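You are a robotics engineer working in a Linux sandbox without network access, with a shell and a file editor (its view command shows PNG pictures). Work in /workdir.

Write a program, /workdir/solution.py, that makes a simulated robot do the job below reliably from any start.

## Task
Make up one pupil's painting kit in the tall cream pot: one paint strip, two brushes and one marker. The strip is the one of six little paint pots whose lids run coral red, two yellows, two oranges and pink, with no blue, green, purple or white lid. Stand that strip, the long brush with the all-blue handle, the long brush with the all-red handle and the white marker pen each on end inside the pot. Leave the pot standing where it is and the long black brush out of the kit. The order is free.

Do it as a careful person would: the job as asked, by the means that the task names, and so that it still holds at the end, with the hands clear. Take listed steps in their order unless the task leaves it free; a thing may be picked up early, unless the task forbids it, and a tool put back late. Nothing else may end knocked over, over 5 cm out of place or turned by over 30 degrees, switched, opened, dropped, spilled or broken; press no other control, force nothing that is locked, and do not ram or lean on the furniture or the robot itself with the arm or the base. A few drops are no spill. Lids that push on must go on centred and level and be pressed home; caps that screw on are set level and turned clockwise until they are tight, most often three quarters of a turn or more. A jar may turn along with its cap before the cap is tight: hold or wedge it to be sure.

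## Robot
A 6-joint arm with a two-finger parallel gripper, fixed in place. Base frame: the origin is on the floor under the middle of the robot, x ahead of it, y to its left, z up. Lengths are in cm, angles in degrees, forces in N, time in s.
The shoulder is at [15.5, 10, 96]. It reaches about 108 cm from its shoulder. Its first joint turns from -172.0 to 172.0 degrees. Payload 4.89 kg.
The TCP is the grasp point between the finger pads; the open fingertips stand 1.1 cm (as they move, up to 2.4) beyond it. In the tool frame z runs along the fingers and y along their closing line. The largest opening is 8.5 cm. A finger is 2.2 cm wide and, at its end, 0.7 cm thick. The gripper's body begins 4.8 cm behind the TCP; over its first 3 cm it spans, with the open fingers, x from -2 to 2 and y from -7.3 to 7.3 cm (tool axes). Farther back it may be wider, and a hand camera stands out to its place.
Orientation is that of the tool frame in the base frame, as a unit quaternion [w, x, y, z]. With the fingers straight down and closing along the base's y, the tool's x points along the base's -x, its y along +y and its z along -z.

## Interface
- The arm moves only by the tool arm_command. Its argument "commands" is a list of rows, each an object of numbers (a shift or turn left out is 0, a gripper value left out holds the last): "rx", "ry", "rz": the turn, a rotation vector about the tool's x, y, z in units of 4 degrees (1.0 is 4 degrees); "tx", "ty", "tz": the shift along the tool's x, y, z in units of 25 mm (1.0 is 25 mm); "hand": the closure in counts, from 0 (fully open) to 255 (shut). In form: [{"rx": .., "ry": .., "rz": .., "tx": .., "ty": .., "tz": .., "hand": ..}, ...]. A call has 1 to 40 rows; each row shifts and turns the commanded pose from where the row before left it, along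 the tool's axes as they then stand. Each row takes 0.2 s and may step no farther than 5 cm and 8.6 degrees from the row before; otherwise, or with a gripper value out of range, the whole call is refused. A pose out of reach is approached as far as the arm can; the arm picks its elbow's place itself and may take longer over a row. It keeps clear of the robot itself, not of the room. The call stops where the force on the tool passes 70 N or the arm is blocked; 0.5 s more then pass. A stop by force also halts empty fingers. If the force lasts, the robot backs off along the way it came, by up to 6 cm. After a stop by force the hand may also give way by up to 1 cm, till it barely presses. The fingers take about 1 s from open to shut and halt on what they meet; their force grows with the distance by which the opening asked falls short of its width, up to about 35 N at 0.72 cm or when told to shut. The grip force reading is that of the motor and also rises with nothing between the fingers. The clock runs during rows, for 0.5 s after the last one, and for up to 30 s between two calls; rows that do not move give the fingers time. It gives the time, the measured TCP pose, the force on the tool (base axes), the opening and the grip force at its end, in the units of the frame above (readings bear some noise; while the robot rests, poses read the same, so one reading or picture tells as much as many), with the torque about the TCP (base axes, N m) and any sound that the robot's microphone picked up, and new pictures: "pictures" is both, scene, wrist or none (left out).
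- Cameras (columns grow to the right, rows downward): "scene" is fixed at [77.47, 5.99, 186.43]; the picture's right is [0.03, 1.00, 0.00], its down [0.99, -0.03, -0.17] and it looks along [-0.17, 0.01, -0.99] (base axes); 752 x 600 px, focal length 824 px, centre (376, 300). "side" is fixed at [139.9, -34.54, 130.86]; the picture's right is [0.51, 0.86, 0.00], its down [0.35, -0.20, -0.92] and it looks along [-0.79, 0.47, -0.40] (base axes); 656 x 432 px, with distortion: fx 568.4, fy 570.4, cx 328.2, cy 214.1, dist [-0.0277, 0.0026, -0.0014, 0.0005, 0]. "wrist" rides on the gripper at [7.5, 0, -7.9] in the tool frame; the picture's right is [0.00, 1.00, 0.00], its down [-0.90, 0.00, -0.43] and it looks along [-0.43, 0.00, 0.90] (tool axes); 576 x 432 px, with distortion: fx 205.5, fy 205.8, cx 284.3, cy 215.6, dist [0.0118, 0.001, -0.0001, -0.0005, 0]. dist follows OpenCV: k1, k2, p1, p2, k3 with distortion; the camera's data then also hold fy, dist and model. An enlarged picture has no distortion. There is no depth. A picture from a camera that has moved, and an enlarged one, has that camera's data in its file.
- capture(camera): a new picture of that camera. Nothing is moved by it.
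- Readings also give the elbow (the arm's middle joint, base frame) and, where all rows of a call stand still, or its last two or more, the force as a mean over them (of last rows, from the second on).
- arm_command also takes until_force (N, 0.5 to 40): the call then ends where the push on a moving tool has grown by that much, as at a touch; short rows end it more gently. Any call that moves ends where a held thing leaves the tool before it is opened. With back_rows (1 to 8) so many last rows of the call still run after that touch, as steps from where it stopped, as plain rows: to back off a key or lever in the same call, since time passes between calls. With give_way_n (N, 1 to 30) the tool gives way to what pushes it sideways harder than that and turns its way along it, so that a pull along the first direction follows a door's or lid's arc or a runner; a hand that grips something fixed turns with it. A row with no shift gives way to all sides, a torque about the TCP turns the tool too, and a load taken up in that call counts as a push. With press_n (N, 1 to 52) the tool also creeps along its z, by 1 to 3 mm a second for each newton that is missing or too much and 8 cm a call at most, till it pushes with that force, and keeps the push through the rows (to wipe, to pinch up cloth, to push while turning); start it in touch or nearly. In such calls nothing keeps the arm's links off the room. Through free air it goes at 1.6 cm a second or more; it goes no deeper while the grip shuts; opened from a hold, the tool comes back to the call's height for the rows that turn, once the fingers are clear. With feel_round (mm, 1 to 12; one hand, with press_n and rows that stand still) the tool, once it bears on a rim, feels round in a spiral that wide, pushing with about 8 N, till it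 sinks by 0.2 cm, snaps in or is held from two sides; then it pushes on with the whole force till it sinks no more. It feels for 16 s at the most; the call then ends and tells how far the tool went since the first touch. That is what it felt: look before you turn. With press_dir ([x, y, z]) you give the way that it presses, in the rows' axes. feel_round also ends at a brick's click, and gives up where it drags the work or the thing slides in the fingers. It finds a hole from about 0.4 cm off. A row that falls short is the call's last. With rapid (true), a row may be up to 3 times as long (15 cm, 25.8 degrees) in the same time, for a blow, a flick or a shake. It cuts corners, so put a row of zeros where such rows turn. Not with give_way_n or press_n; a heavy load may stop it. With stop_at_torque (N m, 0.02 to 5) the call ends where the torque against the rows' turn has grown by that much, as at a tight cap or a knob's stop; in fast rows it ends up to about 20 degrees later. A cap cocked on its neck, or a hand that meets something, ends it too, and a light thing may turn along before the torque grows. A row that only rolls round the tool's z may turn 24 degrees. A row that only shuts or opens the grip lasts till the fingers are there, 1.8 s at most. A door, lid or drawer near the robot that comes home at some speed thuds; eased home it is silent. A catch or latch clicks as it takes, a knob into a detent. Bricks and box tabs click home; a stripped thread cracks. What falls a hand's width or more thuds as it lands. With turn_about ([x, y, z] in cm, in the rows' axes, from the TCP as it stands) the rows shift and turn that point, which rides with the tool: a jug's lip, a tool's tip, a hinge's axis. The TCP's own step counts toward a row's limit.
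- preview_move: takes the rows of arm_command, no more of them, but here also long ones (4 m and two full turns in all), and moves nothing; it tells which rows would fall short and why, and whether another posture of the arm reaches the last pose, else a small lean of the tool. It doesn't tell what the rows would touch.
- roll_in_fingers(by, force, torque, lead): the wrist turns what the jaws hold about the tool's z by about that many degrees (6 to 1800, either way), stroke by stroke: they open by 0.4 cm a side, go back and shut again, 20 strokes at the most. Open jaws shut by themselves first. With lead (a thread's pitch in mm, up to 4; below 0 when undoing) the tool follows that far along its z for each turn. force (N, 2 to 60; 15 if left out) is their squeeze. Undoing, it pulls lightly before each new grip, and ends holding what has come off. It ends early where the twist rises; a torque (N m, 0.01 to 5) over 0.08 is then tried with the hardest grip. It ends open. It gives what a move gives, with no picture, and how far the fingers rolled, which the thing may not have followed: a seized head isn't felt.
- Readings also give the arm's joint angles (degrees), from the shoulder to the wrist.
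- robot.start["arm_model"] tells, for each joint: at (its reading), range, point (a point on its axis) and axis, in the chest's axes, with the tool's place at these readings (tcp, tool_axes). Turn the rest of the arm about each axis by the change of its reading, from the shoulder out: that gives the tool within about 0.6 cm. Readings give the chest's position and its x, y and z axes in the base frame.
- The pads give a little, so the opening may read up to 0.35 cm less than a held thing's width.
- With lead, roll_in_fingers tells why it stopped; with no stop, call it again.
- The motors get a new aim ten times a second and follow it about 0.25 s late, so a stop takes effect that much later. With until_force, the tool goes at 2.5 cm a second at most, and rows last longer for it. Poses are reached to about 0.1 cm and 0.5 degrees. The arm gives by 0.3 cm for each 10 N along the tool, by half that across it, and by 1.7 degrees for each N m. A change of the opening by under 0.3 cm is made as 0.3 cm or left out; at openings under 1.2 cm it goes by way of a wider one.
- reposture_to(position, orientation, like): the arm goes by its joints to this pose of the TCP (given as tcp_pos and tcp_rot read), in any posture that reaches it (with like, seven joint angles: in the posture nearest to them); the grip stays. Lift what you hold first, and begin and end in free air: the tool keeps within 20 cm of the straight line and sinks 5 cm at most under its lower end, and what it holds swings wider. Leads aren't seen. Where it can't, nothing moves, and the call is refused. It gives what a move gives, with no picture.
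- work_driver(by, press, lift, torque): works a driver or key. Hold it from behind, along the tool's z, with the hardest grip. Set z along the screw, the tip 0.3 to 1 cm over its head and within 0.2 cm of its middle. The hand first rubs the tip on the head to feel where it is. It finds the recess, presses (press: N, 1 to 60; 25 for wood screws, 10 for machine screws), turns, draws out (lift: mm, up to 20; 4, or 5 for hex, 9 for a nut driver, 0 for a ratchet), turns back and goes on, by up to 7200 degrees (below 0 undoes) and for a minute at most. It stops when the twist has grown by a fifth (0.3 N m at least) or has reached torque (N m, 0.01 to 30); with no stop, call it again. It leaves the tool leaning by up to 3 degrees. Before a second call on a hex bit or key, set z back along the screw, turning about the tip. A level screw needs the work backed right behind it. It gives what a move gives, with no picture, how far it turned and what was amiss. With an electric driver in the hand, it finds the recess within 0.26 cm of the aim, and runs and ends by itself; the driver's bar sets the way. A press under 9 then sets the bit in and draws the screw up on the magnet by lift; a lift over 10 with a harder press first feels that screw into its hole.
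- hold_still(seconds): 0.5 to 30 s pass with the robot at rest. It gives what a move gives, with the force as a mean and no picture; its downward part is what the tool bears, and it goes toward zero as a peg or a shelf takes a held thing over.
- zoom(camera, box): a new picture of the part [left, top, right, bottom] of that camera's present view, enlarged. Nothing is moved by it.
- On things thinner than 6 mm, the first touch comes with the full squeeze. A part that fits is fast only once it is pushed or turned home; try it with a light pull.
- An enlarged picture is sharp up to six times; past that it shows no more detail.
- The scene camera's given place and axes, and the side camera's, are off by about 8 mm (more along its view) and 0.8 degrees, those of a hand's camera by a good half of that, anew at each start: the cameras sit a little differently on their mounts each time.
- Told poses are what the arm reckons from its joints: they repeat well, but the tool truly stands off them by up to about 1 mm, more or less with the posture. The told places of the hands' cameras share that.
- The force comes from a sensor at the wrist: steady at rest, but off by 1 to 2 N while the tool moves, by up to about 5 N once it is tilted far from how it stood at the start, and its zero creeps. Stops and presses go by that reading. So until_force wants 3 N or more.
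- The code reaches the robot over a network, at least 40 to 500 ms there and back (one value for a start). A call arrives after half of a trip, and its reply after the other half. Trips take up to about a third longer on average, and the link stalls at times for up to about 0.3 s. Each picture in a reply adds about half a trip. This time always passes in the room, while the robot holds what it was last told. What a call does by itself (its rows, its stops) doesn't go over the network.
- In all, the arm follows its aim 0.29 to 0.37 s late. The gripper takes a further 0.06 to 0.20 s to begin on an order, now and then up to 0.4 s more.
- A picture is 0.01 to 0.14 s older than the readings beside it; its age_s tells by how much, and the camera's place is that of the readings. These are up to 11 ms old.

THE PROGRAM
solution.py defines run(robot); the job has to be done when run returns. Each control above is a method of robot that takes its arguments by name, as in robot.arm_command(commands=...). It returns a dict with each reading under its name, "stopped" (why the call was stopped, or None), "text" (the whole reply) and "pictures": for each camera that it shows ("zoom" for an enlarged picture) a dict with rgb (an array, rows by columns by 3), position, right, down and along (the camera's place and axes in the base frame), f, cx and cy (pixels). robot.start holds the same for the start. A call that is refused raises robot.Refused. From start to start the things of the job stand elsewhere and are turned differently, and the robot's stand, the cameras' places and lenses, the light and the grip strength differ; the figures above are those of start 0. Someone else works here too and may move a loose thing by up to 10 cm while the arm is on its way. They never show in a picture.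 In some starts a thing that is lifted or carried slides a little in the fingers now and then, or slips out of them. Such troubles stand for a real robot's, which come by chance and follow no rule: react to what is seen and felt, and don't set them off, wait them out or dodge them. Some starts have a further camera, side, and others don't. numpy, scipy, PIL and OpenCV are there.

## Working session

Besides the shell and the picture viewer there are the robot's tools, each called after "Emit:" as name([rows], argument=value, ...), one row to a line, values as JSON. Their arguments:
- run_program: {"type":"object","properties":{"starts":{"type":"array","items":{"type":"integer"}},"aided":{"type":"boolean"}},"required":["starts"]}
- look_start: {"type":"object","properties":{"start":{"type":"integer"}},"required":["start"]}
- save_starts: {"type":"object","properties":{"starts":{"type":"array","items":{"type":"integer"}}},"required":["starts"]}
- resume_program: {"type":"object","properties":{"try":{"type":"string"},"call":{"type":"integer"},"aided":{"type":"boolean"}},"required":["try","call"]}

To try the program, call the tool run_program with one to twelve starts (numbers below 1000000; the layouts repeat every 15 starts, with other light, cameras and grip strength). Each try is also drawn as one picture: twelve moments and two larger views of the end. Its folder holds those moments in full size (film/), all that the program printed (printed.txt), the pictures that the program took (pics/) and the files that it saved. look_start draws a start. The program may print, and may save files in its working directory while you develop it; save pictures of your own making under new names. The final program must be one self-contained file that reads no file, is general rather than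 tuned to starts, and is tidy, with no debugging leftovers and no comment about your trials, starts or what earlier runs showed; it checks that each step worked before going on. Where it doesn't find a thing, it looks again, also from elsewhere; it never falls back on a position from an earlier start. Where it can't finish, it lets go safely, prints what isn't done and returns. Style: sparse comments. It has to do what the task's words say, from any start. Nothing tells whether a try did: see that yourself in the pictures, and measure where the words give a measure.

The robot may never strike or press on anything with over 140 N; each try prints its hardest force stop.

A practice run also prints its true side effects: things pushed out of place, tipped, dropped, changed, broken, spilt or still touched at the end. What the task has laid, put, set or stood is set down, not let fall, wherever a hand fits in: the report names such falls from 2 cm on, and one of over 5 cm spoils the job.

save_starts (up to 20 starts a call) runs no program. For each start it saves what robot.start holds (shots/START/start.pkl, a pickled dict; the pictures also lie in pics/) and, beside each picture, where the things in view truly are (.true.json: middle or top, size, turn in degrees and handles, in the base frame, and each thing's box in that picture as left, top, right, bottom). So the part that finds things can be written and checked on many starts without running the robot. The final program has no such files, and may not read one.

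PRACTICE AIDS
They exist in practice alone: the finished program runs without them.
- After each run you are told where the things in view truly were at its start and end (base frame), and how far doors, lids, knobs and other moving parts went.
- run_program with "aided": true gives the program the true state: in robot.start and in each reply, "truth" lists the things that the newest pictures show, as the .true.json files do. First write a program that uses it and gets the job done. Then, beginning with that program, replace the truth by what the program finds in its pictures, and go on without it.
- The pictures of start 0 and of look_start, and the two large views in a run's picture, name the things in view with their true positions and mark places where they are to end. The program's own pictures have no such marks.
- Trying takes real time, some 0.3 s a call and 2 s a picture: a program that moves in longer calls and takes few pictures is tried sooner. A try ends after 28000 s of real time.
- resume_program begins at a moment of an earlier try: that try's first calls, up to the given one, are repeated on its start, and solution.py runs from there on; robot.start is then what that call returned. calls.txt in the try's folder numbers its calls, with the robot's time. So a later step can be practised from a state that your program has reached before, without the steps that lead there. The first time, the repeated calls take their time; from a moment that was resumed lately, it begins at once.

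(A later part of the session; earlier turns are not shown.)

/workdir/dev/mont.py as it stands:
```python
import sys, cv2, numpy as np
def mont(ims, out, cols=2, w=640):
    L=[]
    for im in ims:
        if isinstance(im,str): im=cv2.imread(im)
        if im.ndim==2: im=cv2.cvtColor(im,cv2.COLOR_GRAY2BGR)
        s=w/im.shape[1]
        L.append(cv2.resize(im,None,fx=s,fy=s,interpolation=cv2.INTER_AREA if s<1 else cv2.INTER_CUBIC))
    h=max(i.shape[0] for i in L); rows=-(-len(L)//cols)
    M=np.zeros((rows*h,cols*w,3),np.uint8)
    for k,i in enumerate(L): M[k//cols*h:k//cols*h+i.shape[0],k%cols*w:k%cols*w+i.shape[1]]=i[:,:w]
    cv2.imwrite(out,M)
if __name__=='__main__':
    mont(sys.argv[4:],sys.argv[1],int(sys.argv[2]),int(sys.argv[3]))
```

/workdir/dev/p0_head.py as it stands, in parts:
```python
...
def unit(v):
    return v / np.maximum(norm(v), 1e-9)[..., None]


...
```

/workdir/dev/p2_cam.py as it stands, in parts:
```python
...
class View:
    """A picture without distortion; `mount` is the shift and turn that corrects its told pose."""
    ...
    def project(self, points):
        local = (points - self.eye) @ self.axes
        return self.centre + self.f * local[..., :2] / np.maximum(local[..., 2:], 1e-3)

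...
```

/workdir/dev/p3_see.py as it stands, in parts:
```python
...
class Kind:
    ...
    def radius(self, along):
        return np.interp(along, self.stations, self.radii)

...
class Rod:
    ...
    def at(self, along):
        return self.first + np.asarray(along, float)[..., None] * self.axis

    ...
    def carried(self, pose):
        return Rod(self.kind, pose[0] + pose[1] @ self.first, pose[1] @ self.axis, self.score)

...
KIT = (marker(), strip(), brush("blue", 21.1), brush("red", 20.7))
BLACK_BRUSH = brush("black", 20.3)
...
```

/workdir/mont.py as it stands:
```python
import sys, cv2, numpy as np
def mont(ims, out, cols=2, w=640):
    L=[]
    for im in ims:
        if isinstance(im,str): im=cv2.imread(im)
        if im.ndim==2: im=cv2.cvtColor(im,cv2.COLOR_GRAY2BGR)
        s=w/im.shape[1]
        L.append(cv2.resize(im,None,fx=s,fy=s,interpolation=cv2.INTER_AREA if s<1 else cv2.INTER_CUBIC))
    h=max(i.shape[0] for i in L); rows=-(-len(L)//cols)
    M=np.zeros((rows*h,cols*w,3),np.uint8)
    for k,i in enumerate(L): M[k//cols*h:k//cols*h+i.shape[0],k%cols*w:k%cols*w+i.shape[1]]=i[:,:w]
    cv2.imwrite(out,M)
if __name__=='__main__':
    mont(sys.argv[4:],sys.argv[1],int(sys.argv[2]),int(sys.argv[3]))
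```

View /workdir/runs/006_start0/film.png

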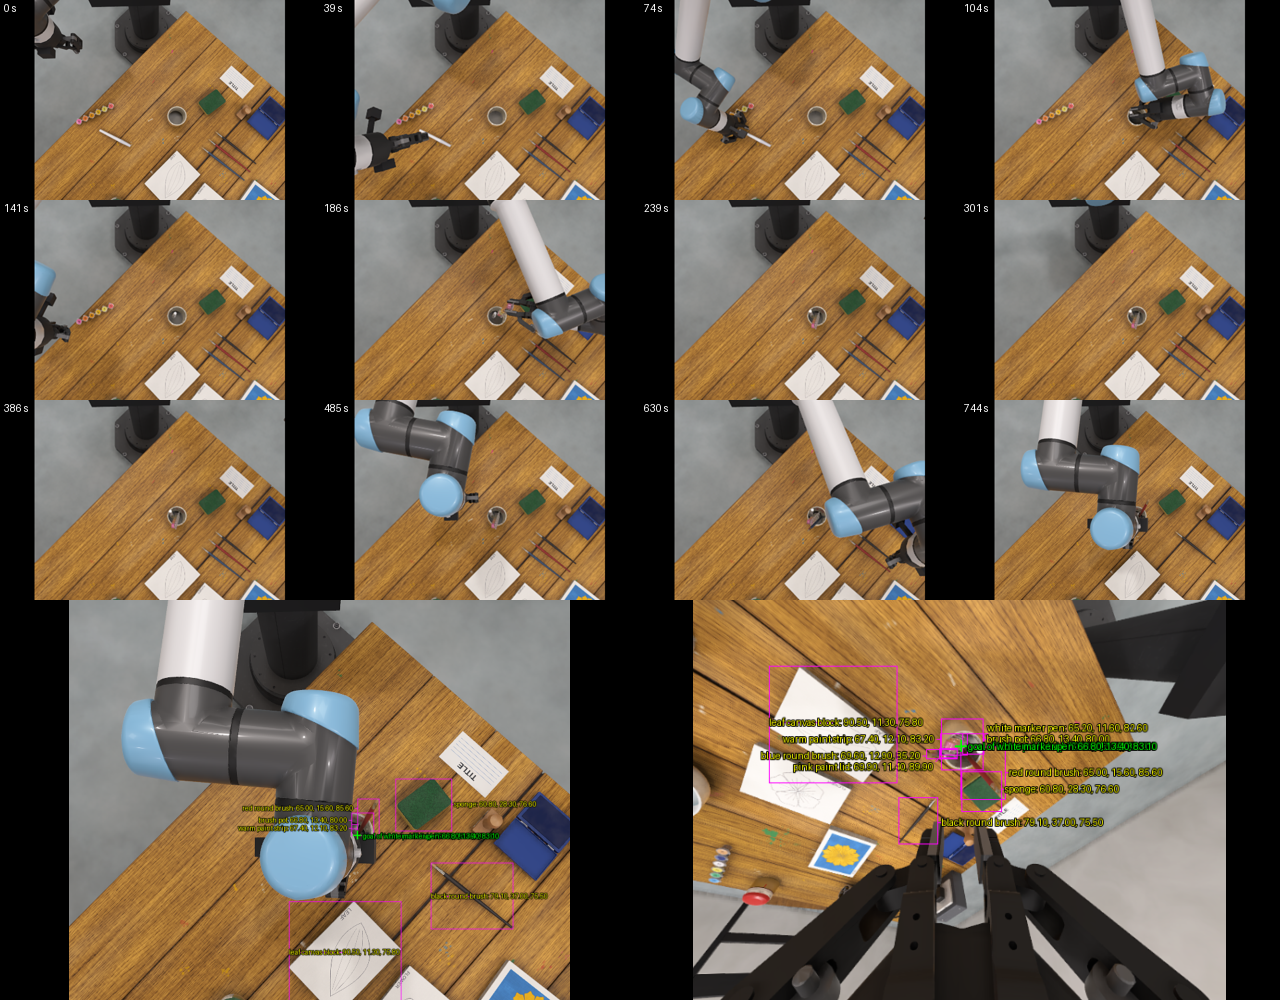

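```bash
cd /workdir; cut -c1-200 runs/006_start0/log.txt | tail -n +131; cat dev/lib.py; cat > dev/ev.py <<'E'
from lib import *
import pickle,cv2,glob
def mkview(d):
    v=View.__new__(View); v.rgb=cv2.imdecode(d['jpg'],1); v.camera=d['camera']; v.mount=d['mount']; v.f=d['f']; v.centre=d['centre']; v.told_eye=d['told_eye']; v.told_axes=d['told_axes']; return v
KINDS={k.name:k for k in (*KIT,BLACK_BRUSH)}
def mkrod(r): return None if r is None else Rod(KINDS[r[0]],r[1],r[2],r[3])
def load(run):
    ev=pickle.load(open(f'/workdir/runs/{run}/ev.pkl','rb')); last=None
    for e in ev:
        if e.get('views'): last=[mkview(v) for v in e['views']]
        e['views']=last
        for k in('rod','before'):
            if k in e: e[k]=mkrod(e[k])
    return ev
def draw(v,rods,cols=((0,255,0),(255,0,255),(0,255,255),(255,255,0)),crop=None,half=60,size=380):
    im=v.rgb.copy(); s=1; o=np.zeros(2)
    if crop is not None:
        c=v.project(crop); o=np.round(c-half); s=size/(2*half)
        im=cv2.warpAffine(im,np.float32([[s,0,-s*o[0]+(s-1)/2],[0,s,-s*o[1]+(s-1)/2]]),(size,size),flags=cv2.INTER_CUBIC)
    for r,c in zip(rods,cols):
        if r is None: continue
        al=np.linspace(0,r.kind.length,12); P=r.at(al); n=unit(np.cross(r.axis,r.first-v.eye))
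        for k in(-1,1):
            for q in (v.project(P+k*r.kind.radius(al)[:,None]*n)-o)*s+(s-1)/2: cv2.circle(im,tuple(int(round(x)) for x in np.clip(q,-1e4,1e4)),1,c,-1)
    return im
def sheet(ims,cols,out,w=380):
    ims=[cv2.resize(i,(w,int(i.shape[0]*w/i.shape[1])),interpolation=cv2.INTER_AREA) for i in ims]; h=max(i.shape[0] for i in ims)
    ims=[np.pad(i,((0,h-i.shape[0]),(0,0),(0,0))) for i in ims]
    while len(ims)%cols: ims.append(ims[0]*0)
    cv2.imwrite(out,np.vstack([np.hstack(ims[i:i+cols]) for i in range(0,len(ims),cols)])[...,::-1])
E
cd dev; python3 - <<'E'
from ev import *
ev=load('006_start0')
ims=[];seen=[]
for e in ev:
    if e['what']=='stand' and e['n'] not in seen:
        seen.append(e['n'])
        rods=[x['rod'] for x in ev if x['what']=='stand' and x['n']==e['n']]
        ims+=[draw(v,rods,crop=e['pot'],half=75) for v in (e['views'][0],e['views'][1],e['views'][3],e['views'][4])]
sheet(ims,4,'../v/a.png')
ims=[]
for e in ev:
    if e['what']=='held': ims+=[draw(v,[e['rod'].carried(e['pose']),e['before'].carried(e['pose'])]) for v in e['views']]
print(len(ims))
sheet([ims[i] for i in (0,1,4,5,6,7,14,15,16,17,18,19)],4,'../v/b.png')
E
```

```text
[337 678s] place cost 0.39 foot [-0.6  0.3] axis [-0.13  0.06  0.99] toolz [-0.26 -0.96  0.03] q [ 22.  62.  46.  16. 143.  20.] clear [3.41 3.5 ] free 1.25 z 94.35
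[340 683s] held red brush mid [62.93 15.45 99.2 ] az 160 el 81 low 89.0 sc 0.45 | err [ 0.23 -0.05 -3.5 ] yaw 157.0 tilt 93 z [92.7, 112.7] gap 0.47
[340 683s]   was red brush mid [62.95 15.34 99.59] az 152 el 82 low 89.3 sc 0.38 | err [ 0.25 -0.16 -3.11] yaw 157.0 tilt 93 z [92.7, 112.7]
[340 683s] pot [66.67 13.45] 0.55 err [-0.13  0.05] [0.0, 1.11]
[340 683s] place cost 0.42 foot [-0.6  0.3] axis [-0.13  0.06  0.99] toolz [-0.26 -0.96  0.04] q [ 22.  63.  45.  13. 142.  21.] clear [3.65 3.5 ] free 1.25 z 94.72
[343 688s] held red brush mid [63.08 15.28 99.33] az 155 el 80 low 89.1 sc 0.45 | err [ 0.28 -0.12 -3.87] yaw 154.0 tilt 93 z [93.2, 113.2] gap 0.59
[343 688s]   was red brush mid [62.97 15.33 99.67] az 154 el 82 low 89.4 sc 0.45 | err [ 0.17 -0.07 -3.53] yaw 154.0 tilt 93 z [93.2, 113.2]
[343 688s] pot [66.67 13.44] 0.57 err [-0.13  0.04] [0.0, 1.14]
[343 688s] place cost 0.45 foot [-0.6  0.3] axis [-0.13  0.06  0.99] toolz [-0.26 -0.96  0.04] q [ 22.  63.  44.  13. 143.  18.] clear [3.85 3.5 ] free 1.25 z 95.14
[346 692s] held red brush mid [62.66 15.45 98.87] az 154 el 84 low 88.6 sc 0.37 | err [-0.14  0.15 -4.73] yaw 153.0 tilt 93 z [93.4, 113.7] gap 1.09
[346 692s]   was red brush mid [62.9  15.3  99.71] az 152 el 82 low 89.5 sc 0.45 | err [ 0.1   0.   -3.89] yaw 153.0 tilt 93 z [93.4, 113.7]
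[346 692s] pot [66.67 13.44] 0.56 err [-0.13  0.04] [0.0, 1.13]
[346 692s] place cost 0.51 foot [-0.6  0.3] axis [-0.13  0.06  0.99] toolz [-0.27 -0.96  0.05] q [ 22.  63.  43.  11. 142.  21.] clear [4.54 3.5 ] free 1.25 z 95.91
[349 697s] held red brush mid [62.8  15.51 99.53] az 155 el 83 low 89.3 sc 0.39 | err [-0.2   0.21 -4.87] yaw 153.0 tilt 94 z [94.3, 114.4] gap 0.53
[349 697s]   was red brush mid [63.02 15.3  99.66] az 155 el 82 low 89.4 sc 0.37 | err [ 0.02  0.   -4.74] yaw 153.0 tilt 94 z [94.3, 114.4]
[349 697s] pot [66.67 13.44] 0.57 err [-0.13  0.04] [0.0, 1.15]
[349 697s] place cost 0.52 foot [-0.9  0. ] axis [-0.13  0.    0.99] toolz [-0.26 -0.97 -0.01] q [ 21.  58.  50.  19. 144.  17.] clear [3.89 3.5 ] free 0.83 z 96.16
[352 702s] held red brush mid [ 62.84  13.13 100.94] az 166 el 83 low 90.7 sc 0.40 | err [ 0.14  0.03 -3.56] yaw 163.0 tilt 91 z [94.4, 114.5] gap 1.5
[352 702s]   was red brush mid [62.61 13.53 99.62] az 180 el 83 low 89.3 sc 0.39 | err [-0.09  0.43 -4.88] yaw 163.0 tilt 91 z [94.4, 114.5]
[352 702s] pot [66.68 13.45] 0.53 err [-0.12  0.05] [0.0, 1.06]
[352 702s] place cost 0.39 foot [-0.6  0.3] axis [-0.13  0.06  0.99] toolz [-0.26 -0.96  0.03] q [ 22.  62.  46.  15. 143.  20.] clear [3.59 3.5 ] free 1.25 z 94.72
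[355 706s] held red brush mid [62.99 15.36 99.69] az 161 el 82 low 89.4 sc 0.46 | err [ 0.19  0.06 -3.51] yaw 158.0 tilt 92 z [93.2, 113.2] gap 0.27
[355 706s]   was red brush mid [62.99 15.29 99.76] az 153 el 82 low 89.5 sc 0.40 | err [ 0.19 -0.01 -3.44] yaw 158.0 tilt 92 z [93.2, 113.2]
[355 706s] pot [66.67 13.45] 0.56 err [-0.13  0.05] [0.0, 1.13]
[359 724s]    width 2.24 [63.57, 17.02, 94.05] [-0.7, -0.6, -4.1]
[370 744s] pot [66.64 13.48] 0.8 err [-0.16  0.08] [0.87, 0.79, 0.9, 0.68, 0.78]
[370 744s] stand red brush mid [64.63 15.8  85.87] az 160 el 81 low 75.7 sc 0.35 | err [-0.37  0.2   0.27] yaw 151.0 tilt 95 z [75.5, 95.7]
[370 744s] stand blue brush mid [69.52 12.85 85.3 ] az -44 el 69 low 75.4 sc 0.24 | err [-0.08 -0.05  0.1 ] yaw -43.0 tilt 69 z [75.4, 95.0]
[370 744s] stand white marker mid [64.96 11.71 83.6 ] az 179 el 88 low 76.6 sc 0.38 | err [-0.24  0.11  1.  ] yaw 171.0 tilt 90 z [75.6, 89.7]
not done, not standing in the pot: paint strip
import sys,pickle,time,glob,json,os
exec(compile(''.join(open(n).read() for n in sorted(glob.glob('/workdir/dev/p[0-9]_*.py'))),'solution','exec'))
from mont import mont
np.set_printoptions(precision=2,suppress=True,linewidth=170)
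NAMES={'white marker':'white marker pen','paint strip':'warm paint strip','blue brush':'blue round brush','red brush':'red round brush','black brush':'black round brush'}
def true_lying(kind,t):
    u=heading(t['yaw']); c=np.array(t['centre']); c[2]=TABLE+kind.rest
    return Rod(kind,c-u*kind.length/2,u)
34
```

View /workdir/v/a.png

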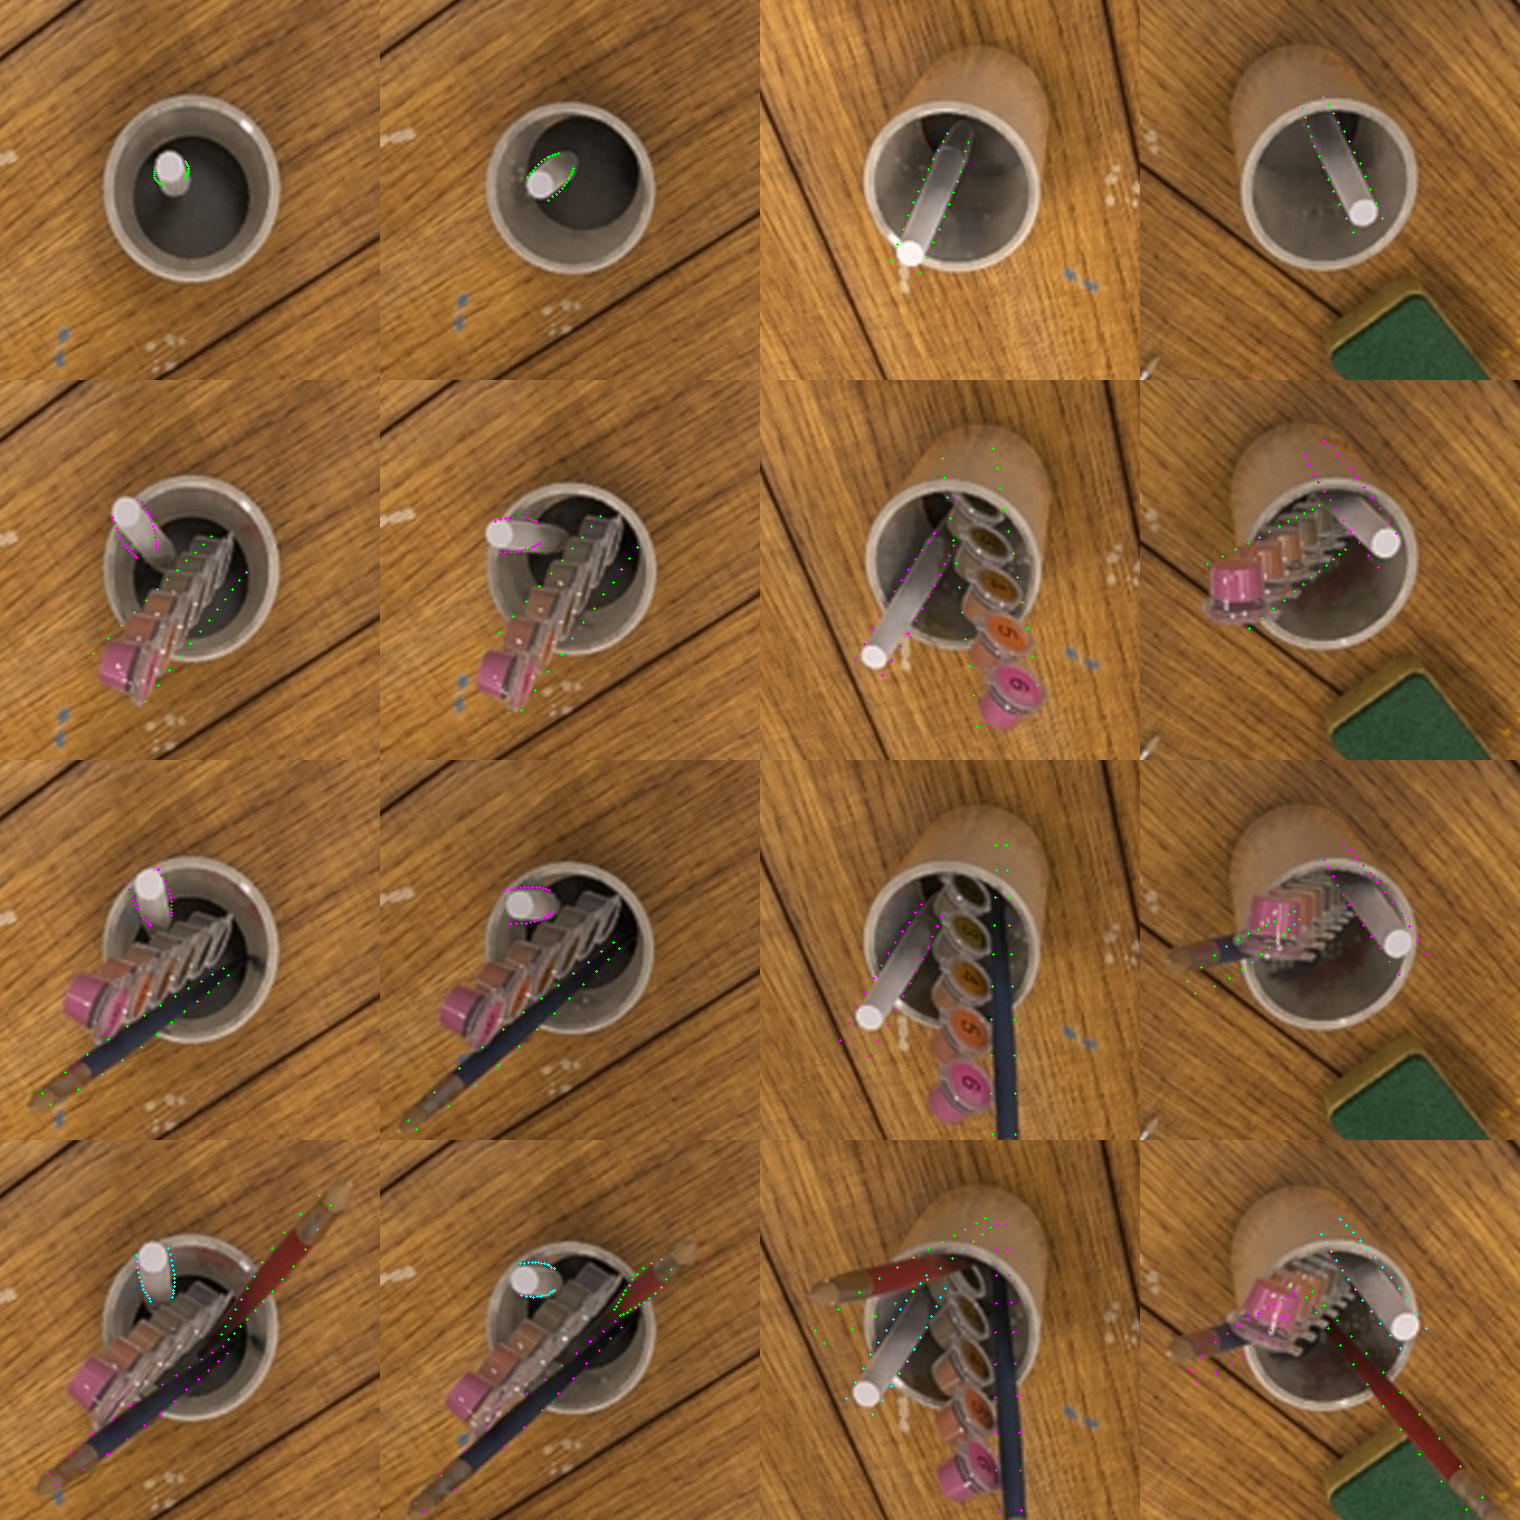

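View /workdir/v/b.png

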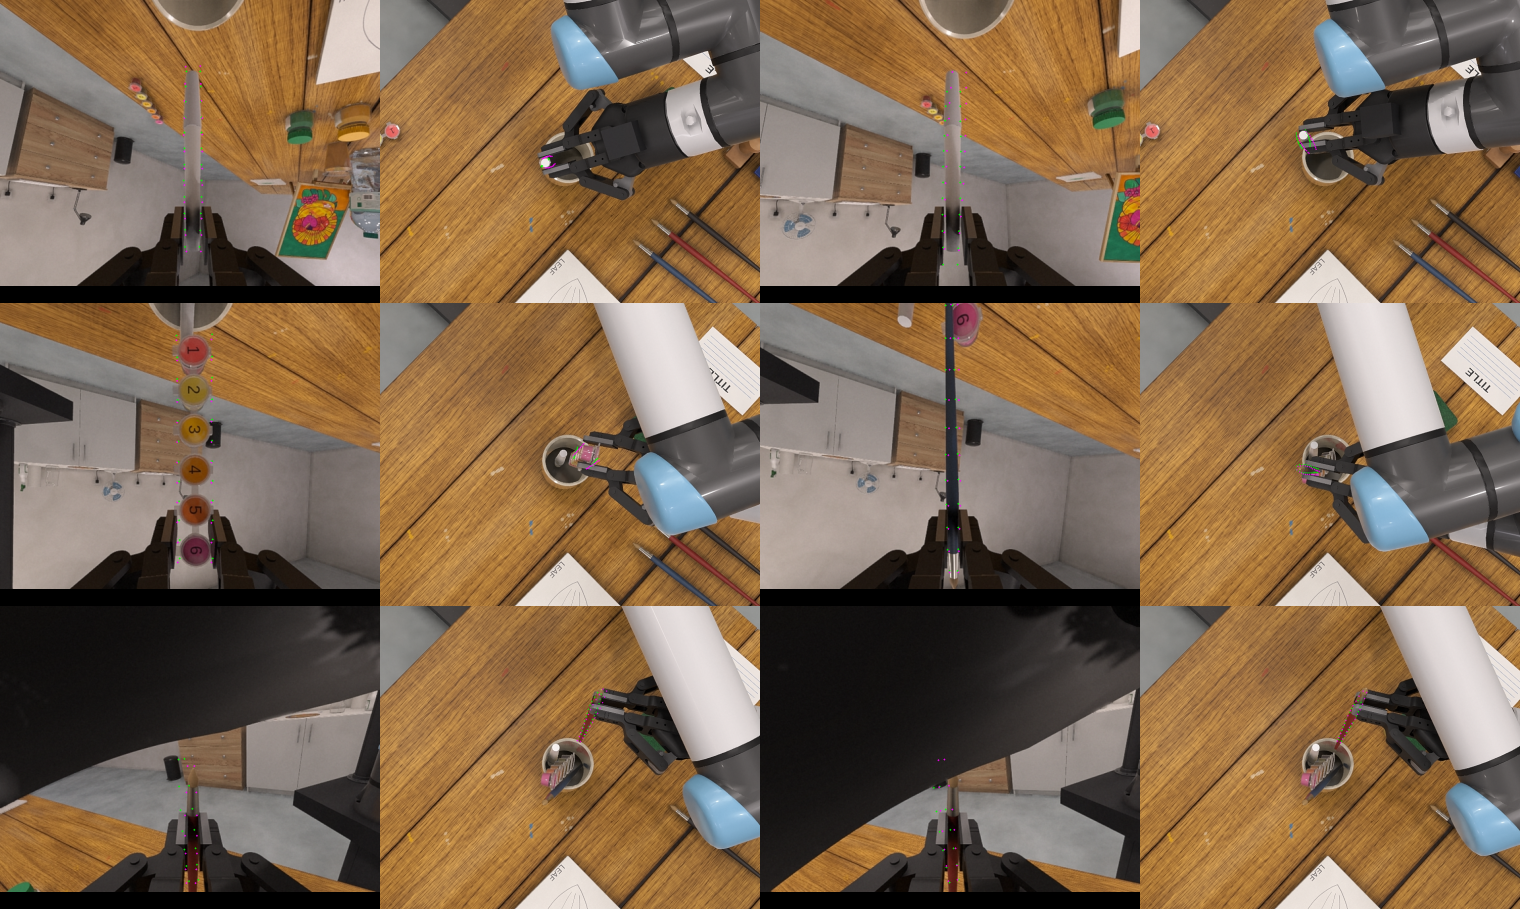

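```bash
cd /workdir; python3 - <<'E'
import pickle,numpy as np
for n in (0,4,7):
    s=pickle.load(open(f'shots/{n}/start.pkl','rb')); print(s['arm_model']['range'], s['pictures']['scene']['position'])
import json,glob
for n in range(15):
    t=json.load(open(glob.glob(f'shots/{n}/**/*scene*.true.json',recursive=True)[0]))
    t=t if isinstance(t,list) else t.get('things',t)
    d={x['name']:x for x in t}
    s=pickle.load(open(f'shots/{n}/start.pkl','rb'))
    print(n,np.round(s['pictures']['scene']['position']),[(k[:5],d[k]['centre'][:2]) for k in ('brush pot','white marker pen','warm paint strip','blue round brush','red round brush') if k in d])
E
cat dev/build.sh; sed -n 1,12p runs/006_start0/calls.txt
```

```text
[[-170.0, 170.0], [-95.0, 112.0], [0.0, 0.0], [2.0, 164.0], [-66.0, 273.0], [-170.0, 170.0], [-175.0, 175.0]] [ 77.47   5.99 186.43]
[[-170.0, 170.0], [-95.0, 112.0], [0.0, 0.0], [2.0, 164.0], [-66.0, 273.0], [-170.0, 170.0], [-175.0, 175.0]] [ 52.81 -76.57 193.72]
[[-170.0, 170.0], [-95.0, 112.0], [0.0, 0.0], [2.0, 164.0], [-66.0, 273.0], [-170.0, 170.0], [-175.0, 175.0]] [100.58  12.98 176.62]
0 [ 77.   6. 186.] [('brush', [66.7, 13.4]), ('white', [74.0, -11.1]), ('warm ', [64.1, -19.0]), ('blue ', [85.2, 31.5]), ('red r', [82.2, 34.2])]
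1 [ 87. -22. 184.] [('brush', [63.6, 21.6]), ('white', [84.6, -30.4]), ('warm ', [73.0, 2.5]), ('blue ', [81.0, 33.5]), ('red r', [78.6, 37.8])]
2 [ 72. -11. 190.] [('brush', [64.0, 12.0]), ('white', [87.3, -32.3]), ('warm ', [63.4, -21.7]), ('blue ', [81.7, 28.0]), ('red r', [70.2, 36.0])]
3 [ 73.   9. 184.] [('brush', [70.0, 6.5]), ('white', [79.6, -16.4]), ('warm ', [65.3, -15.6]), ('blue ', [78.1, 31.5]), ('red r', [80.9, 26.7])]
4 [ 53. -77. 194.] [('brush', [59.4, -20.6]), ('white', [40.8, -78.4]), ('warm ', [47.0, -20.0]), ('blue ', [77.5, -18.0]), ('red r', [89.1, -2.5])]
5 [ 66. -12. 191.] [('brush', [70.1, 2.6]), ('white', [78.2, -43.4]), ('warm ', [68.3, -23.7]), ('blue ', [81.7, 28.0]), ('red r', [78.6, 30.7])]
6 [ 64.  19. 190.] [('brush', [70.0, 4.7]), ('white', [92.9, -26.9]), ('warm ', [63.6, -14.2]), ('blue ', [78.1, 26.0]), ('red r', [75.1, 34.2])]
7 [101.  13. 177.] [('brush', [78.6, 3.5]), ('white', [63.9, -13.7]), ('warm ', [76.2, -13.5]), ('blue ', [82.9, 30.1]), ('red r', [75.6, 33.9])]
8 [ 66. -17. 179.] [('brush', [66.2, 19.1]), ('white', [60.2, -10.1]), ('warm ', [65.4, 0.1]), ('blue ', [78.1, 31.5]), ('red r', [75.1, 34.2])]
9 [ 96.   4. 228.] [('brush', [68.4, 7.2]), ('white', [86.3, -33.0]), ('warm ', [65.8, -6.6]), ('blue ', [78.1, 31.5]), ('red r', [76.5, 47.7])]
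10 [ 74. -20. 192.] [('brush', [71.6, 7.4]), ('white', [86.2, -41.5]), ('warm ', [64.0, -16.6]), ('blue ', [85.9, 20.9]), ('red r', [82.2, 27.2])]
11 [ 85. -21. 187.] [('brush', [64.3, 16.3]), ('white', [85.5, -36.4]), ('warm ', [47.3, -3.5]), ('blue ', [81.7, 28.0]), ('red r', [78.6, 30.7])]
12 [104.   8. 185.] [('brush', [51.5, 31.5]), ('white', [82.8, -20.2]), ('warm ', [57.5, 19.2]), ('blue ', [67.5, 49.1]), ('red r', [64.5, 51.9])]
13 [ 75.  -6. 192.] [('brush', [66.8, 6.6]), ('white', [70.8, -32.6]), ('warm ', [75.3, -13.1]), ('blue ', [78.1, 31.5]), ('red r', [71.6, 43.6])]
14 [ 91.   2. 190.] [('brush', [74.5, 8.4]), ('white', [78.9, -32.2]), ('warm ', [84.5, -8.0]), ('blue ', [87.8, 28.7]), ('red r', [82.2, 34.2])]
cd /workdir; cat dev/p[0-9]_*.py > solution.py; [ "$1" = log ] && cat dev/log.py >> solution.py; python3 -m py_compile solution.py && wc -l solution.py
1 0.2 s zoom
2 4.6 s arm_command
3 4.9 s zoom
4 6.5 s arm_command
5 6.8 s zoom
6 8.3 s arm_command
7 8.6 s zoom
8 11.8 s arm_command
9 12.1 s zoom
10 17.2 s arm_command
11 17.5 s zoom
12 20.6 s arm_command
```

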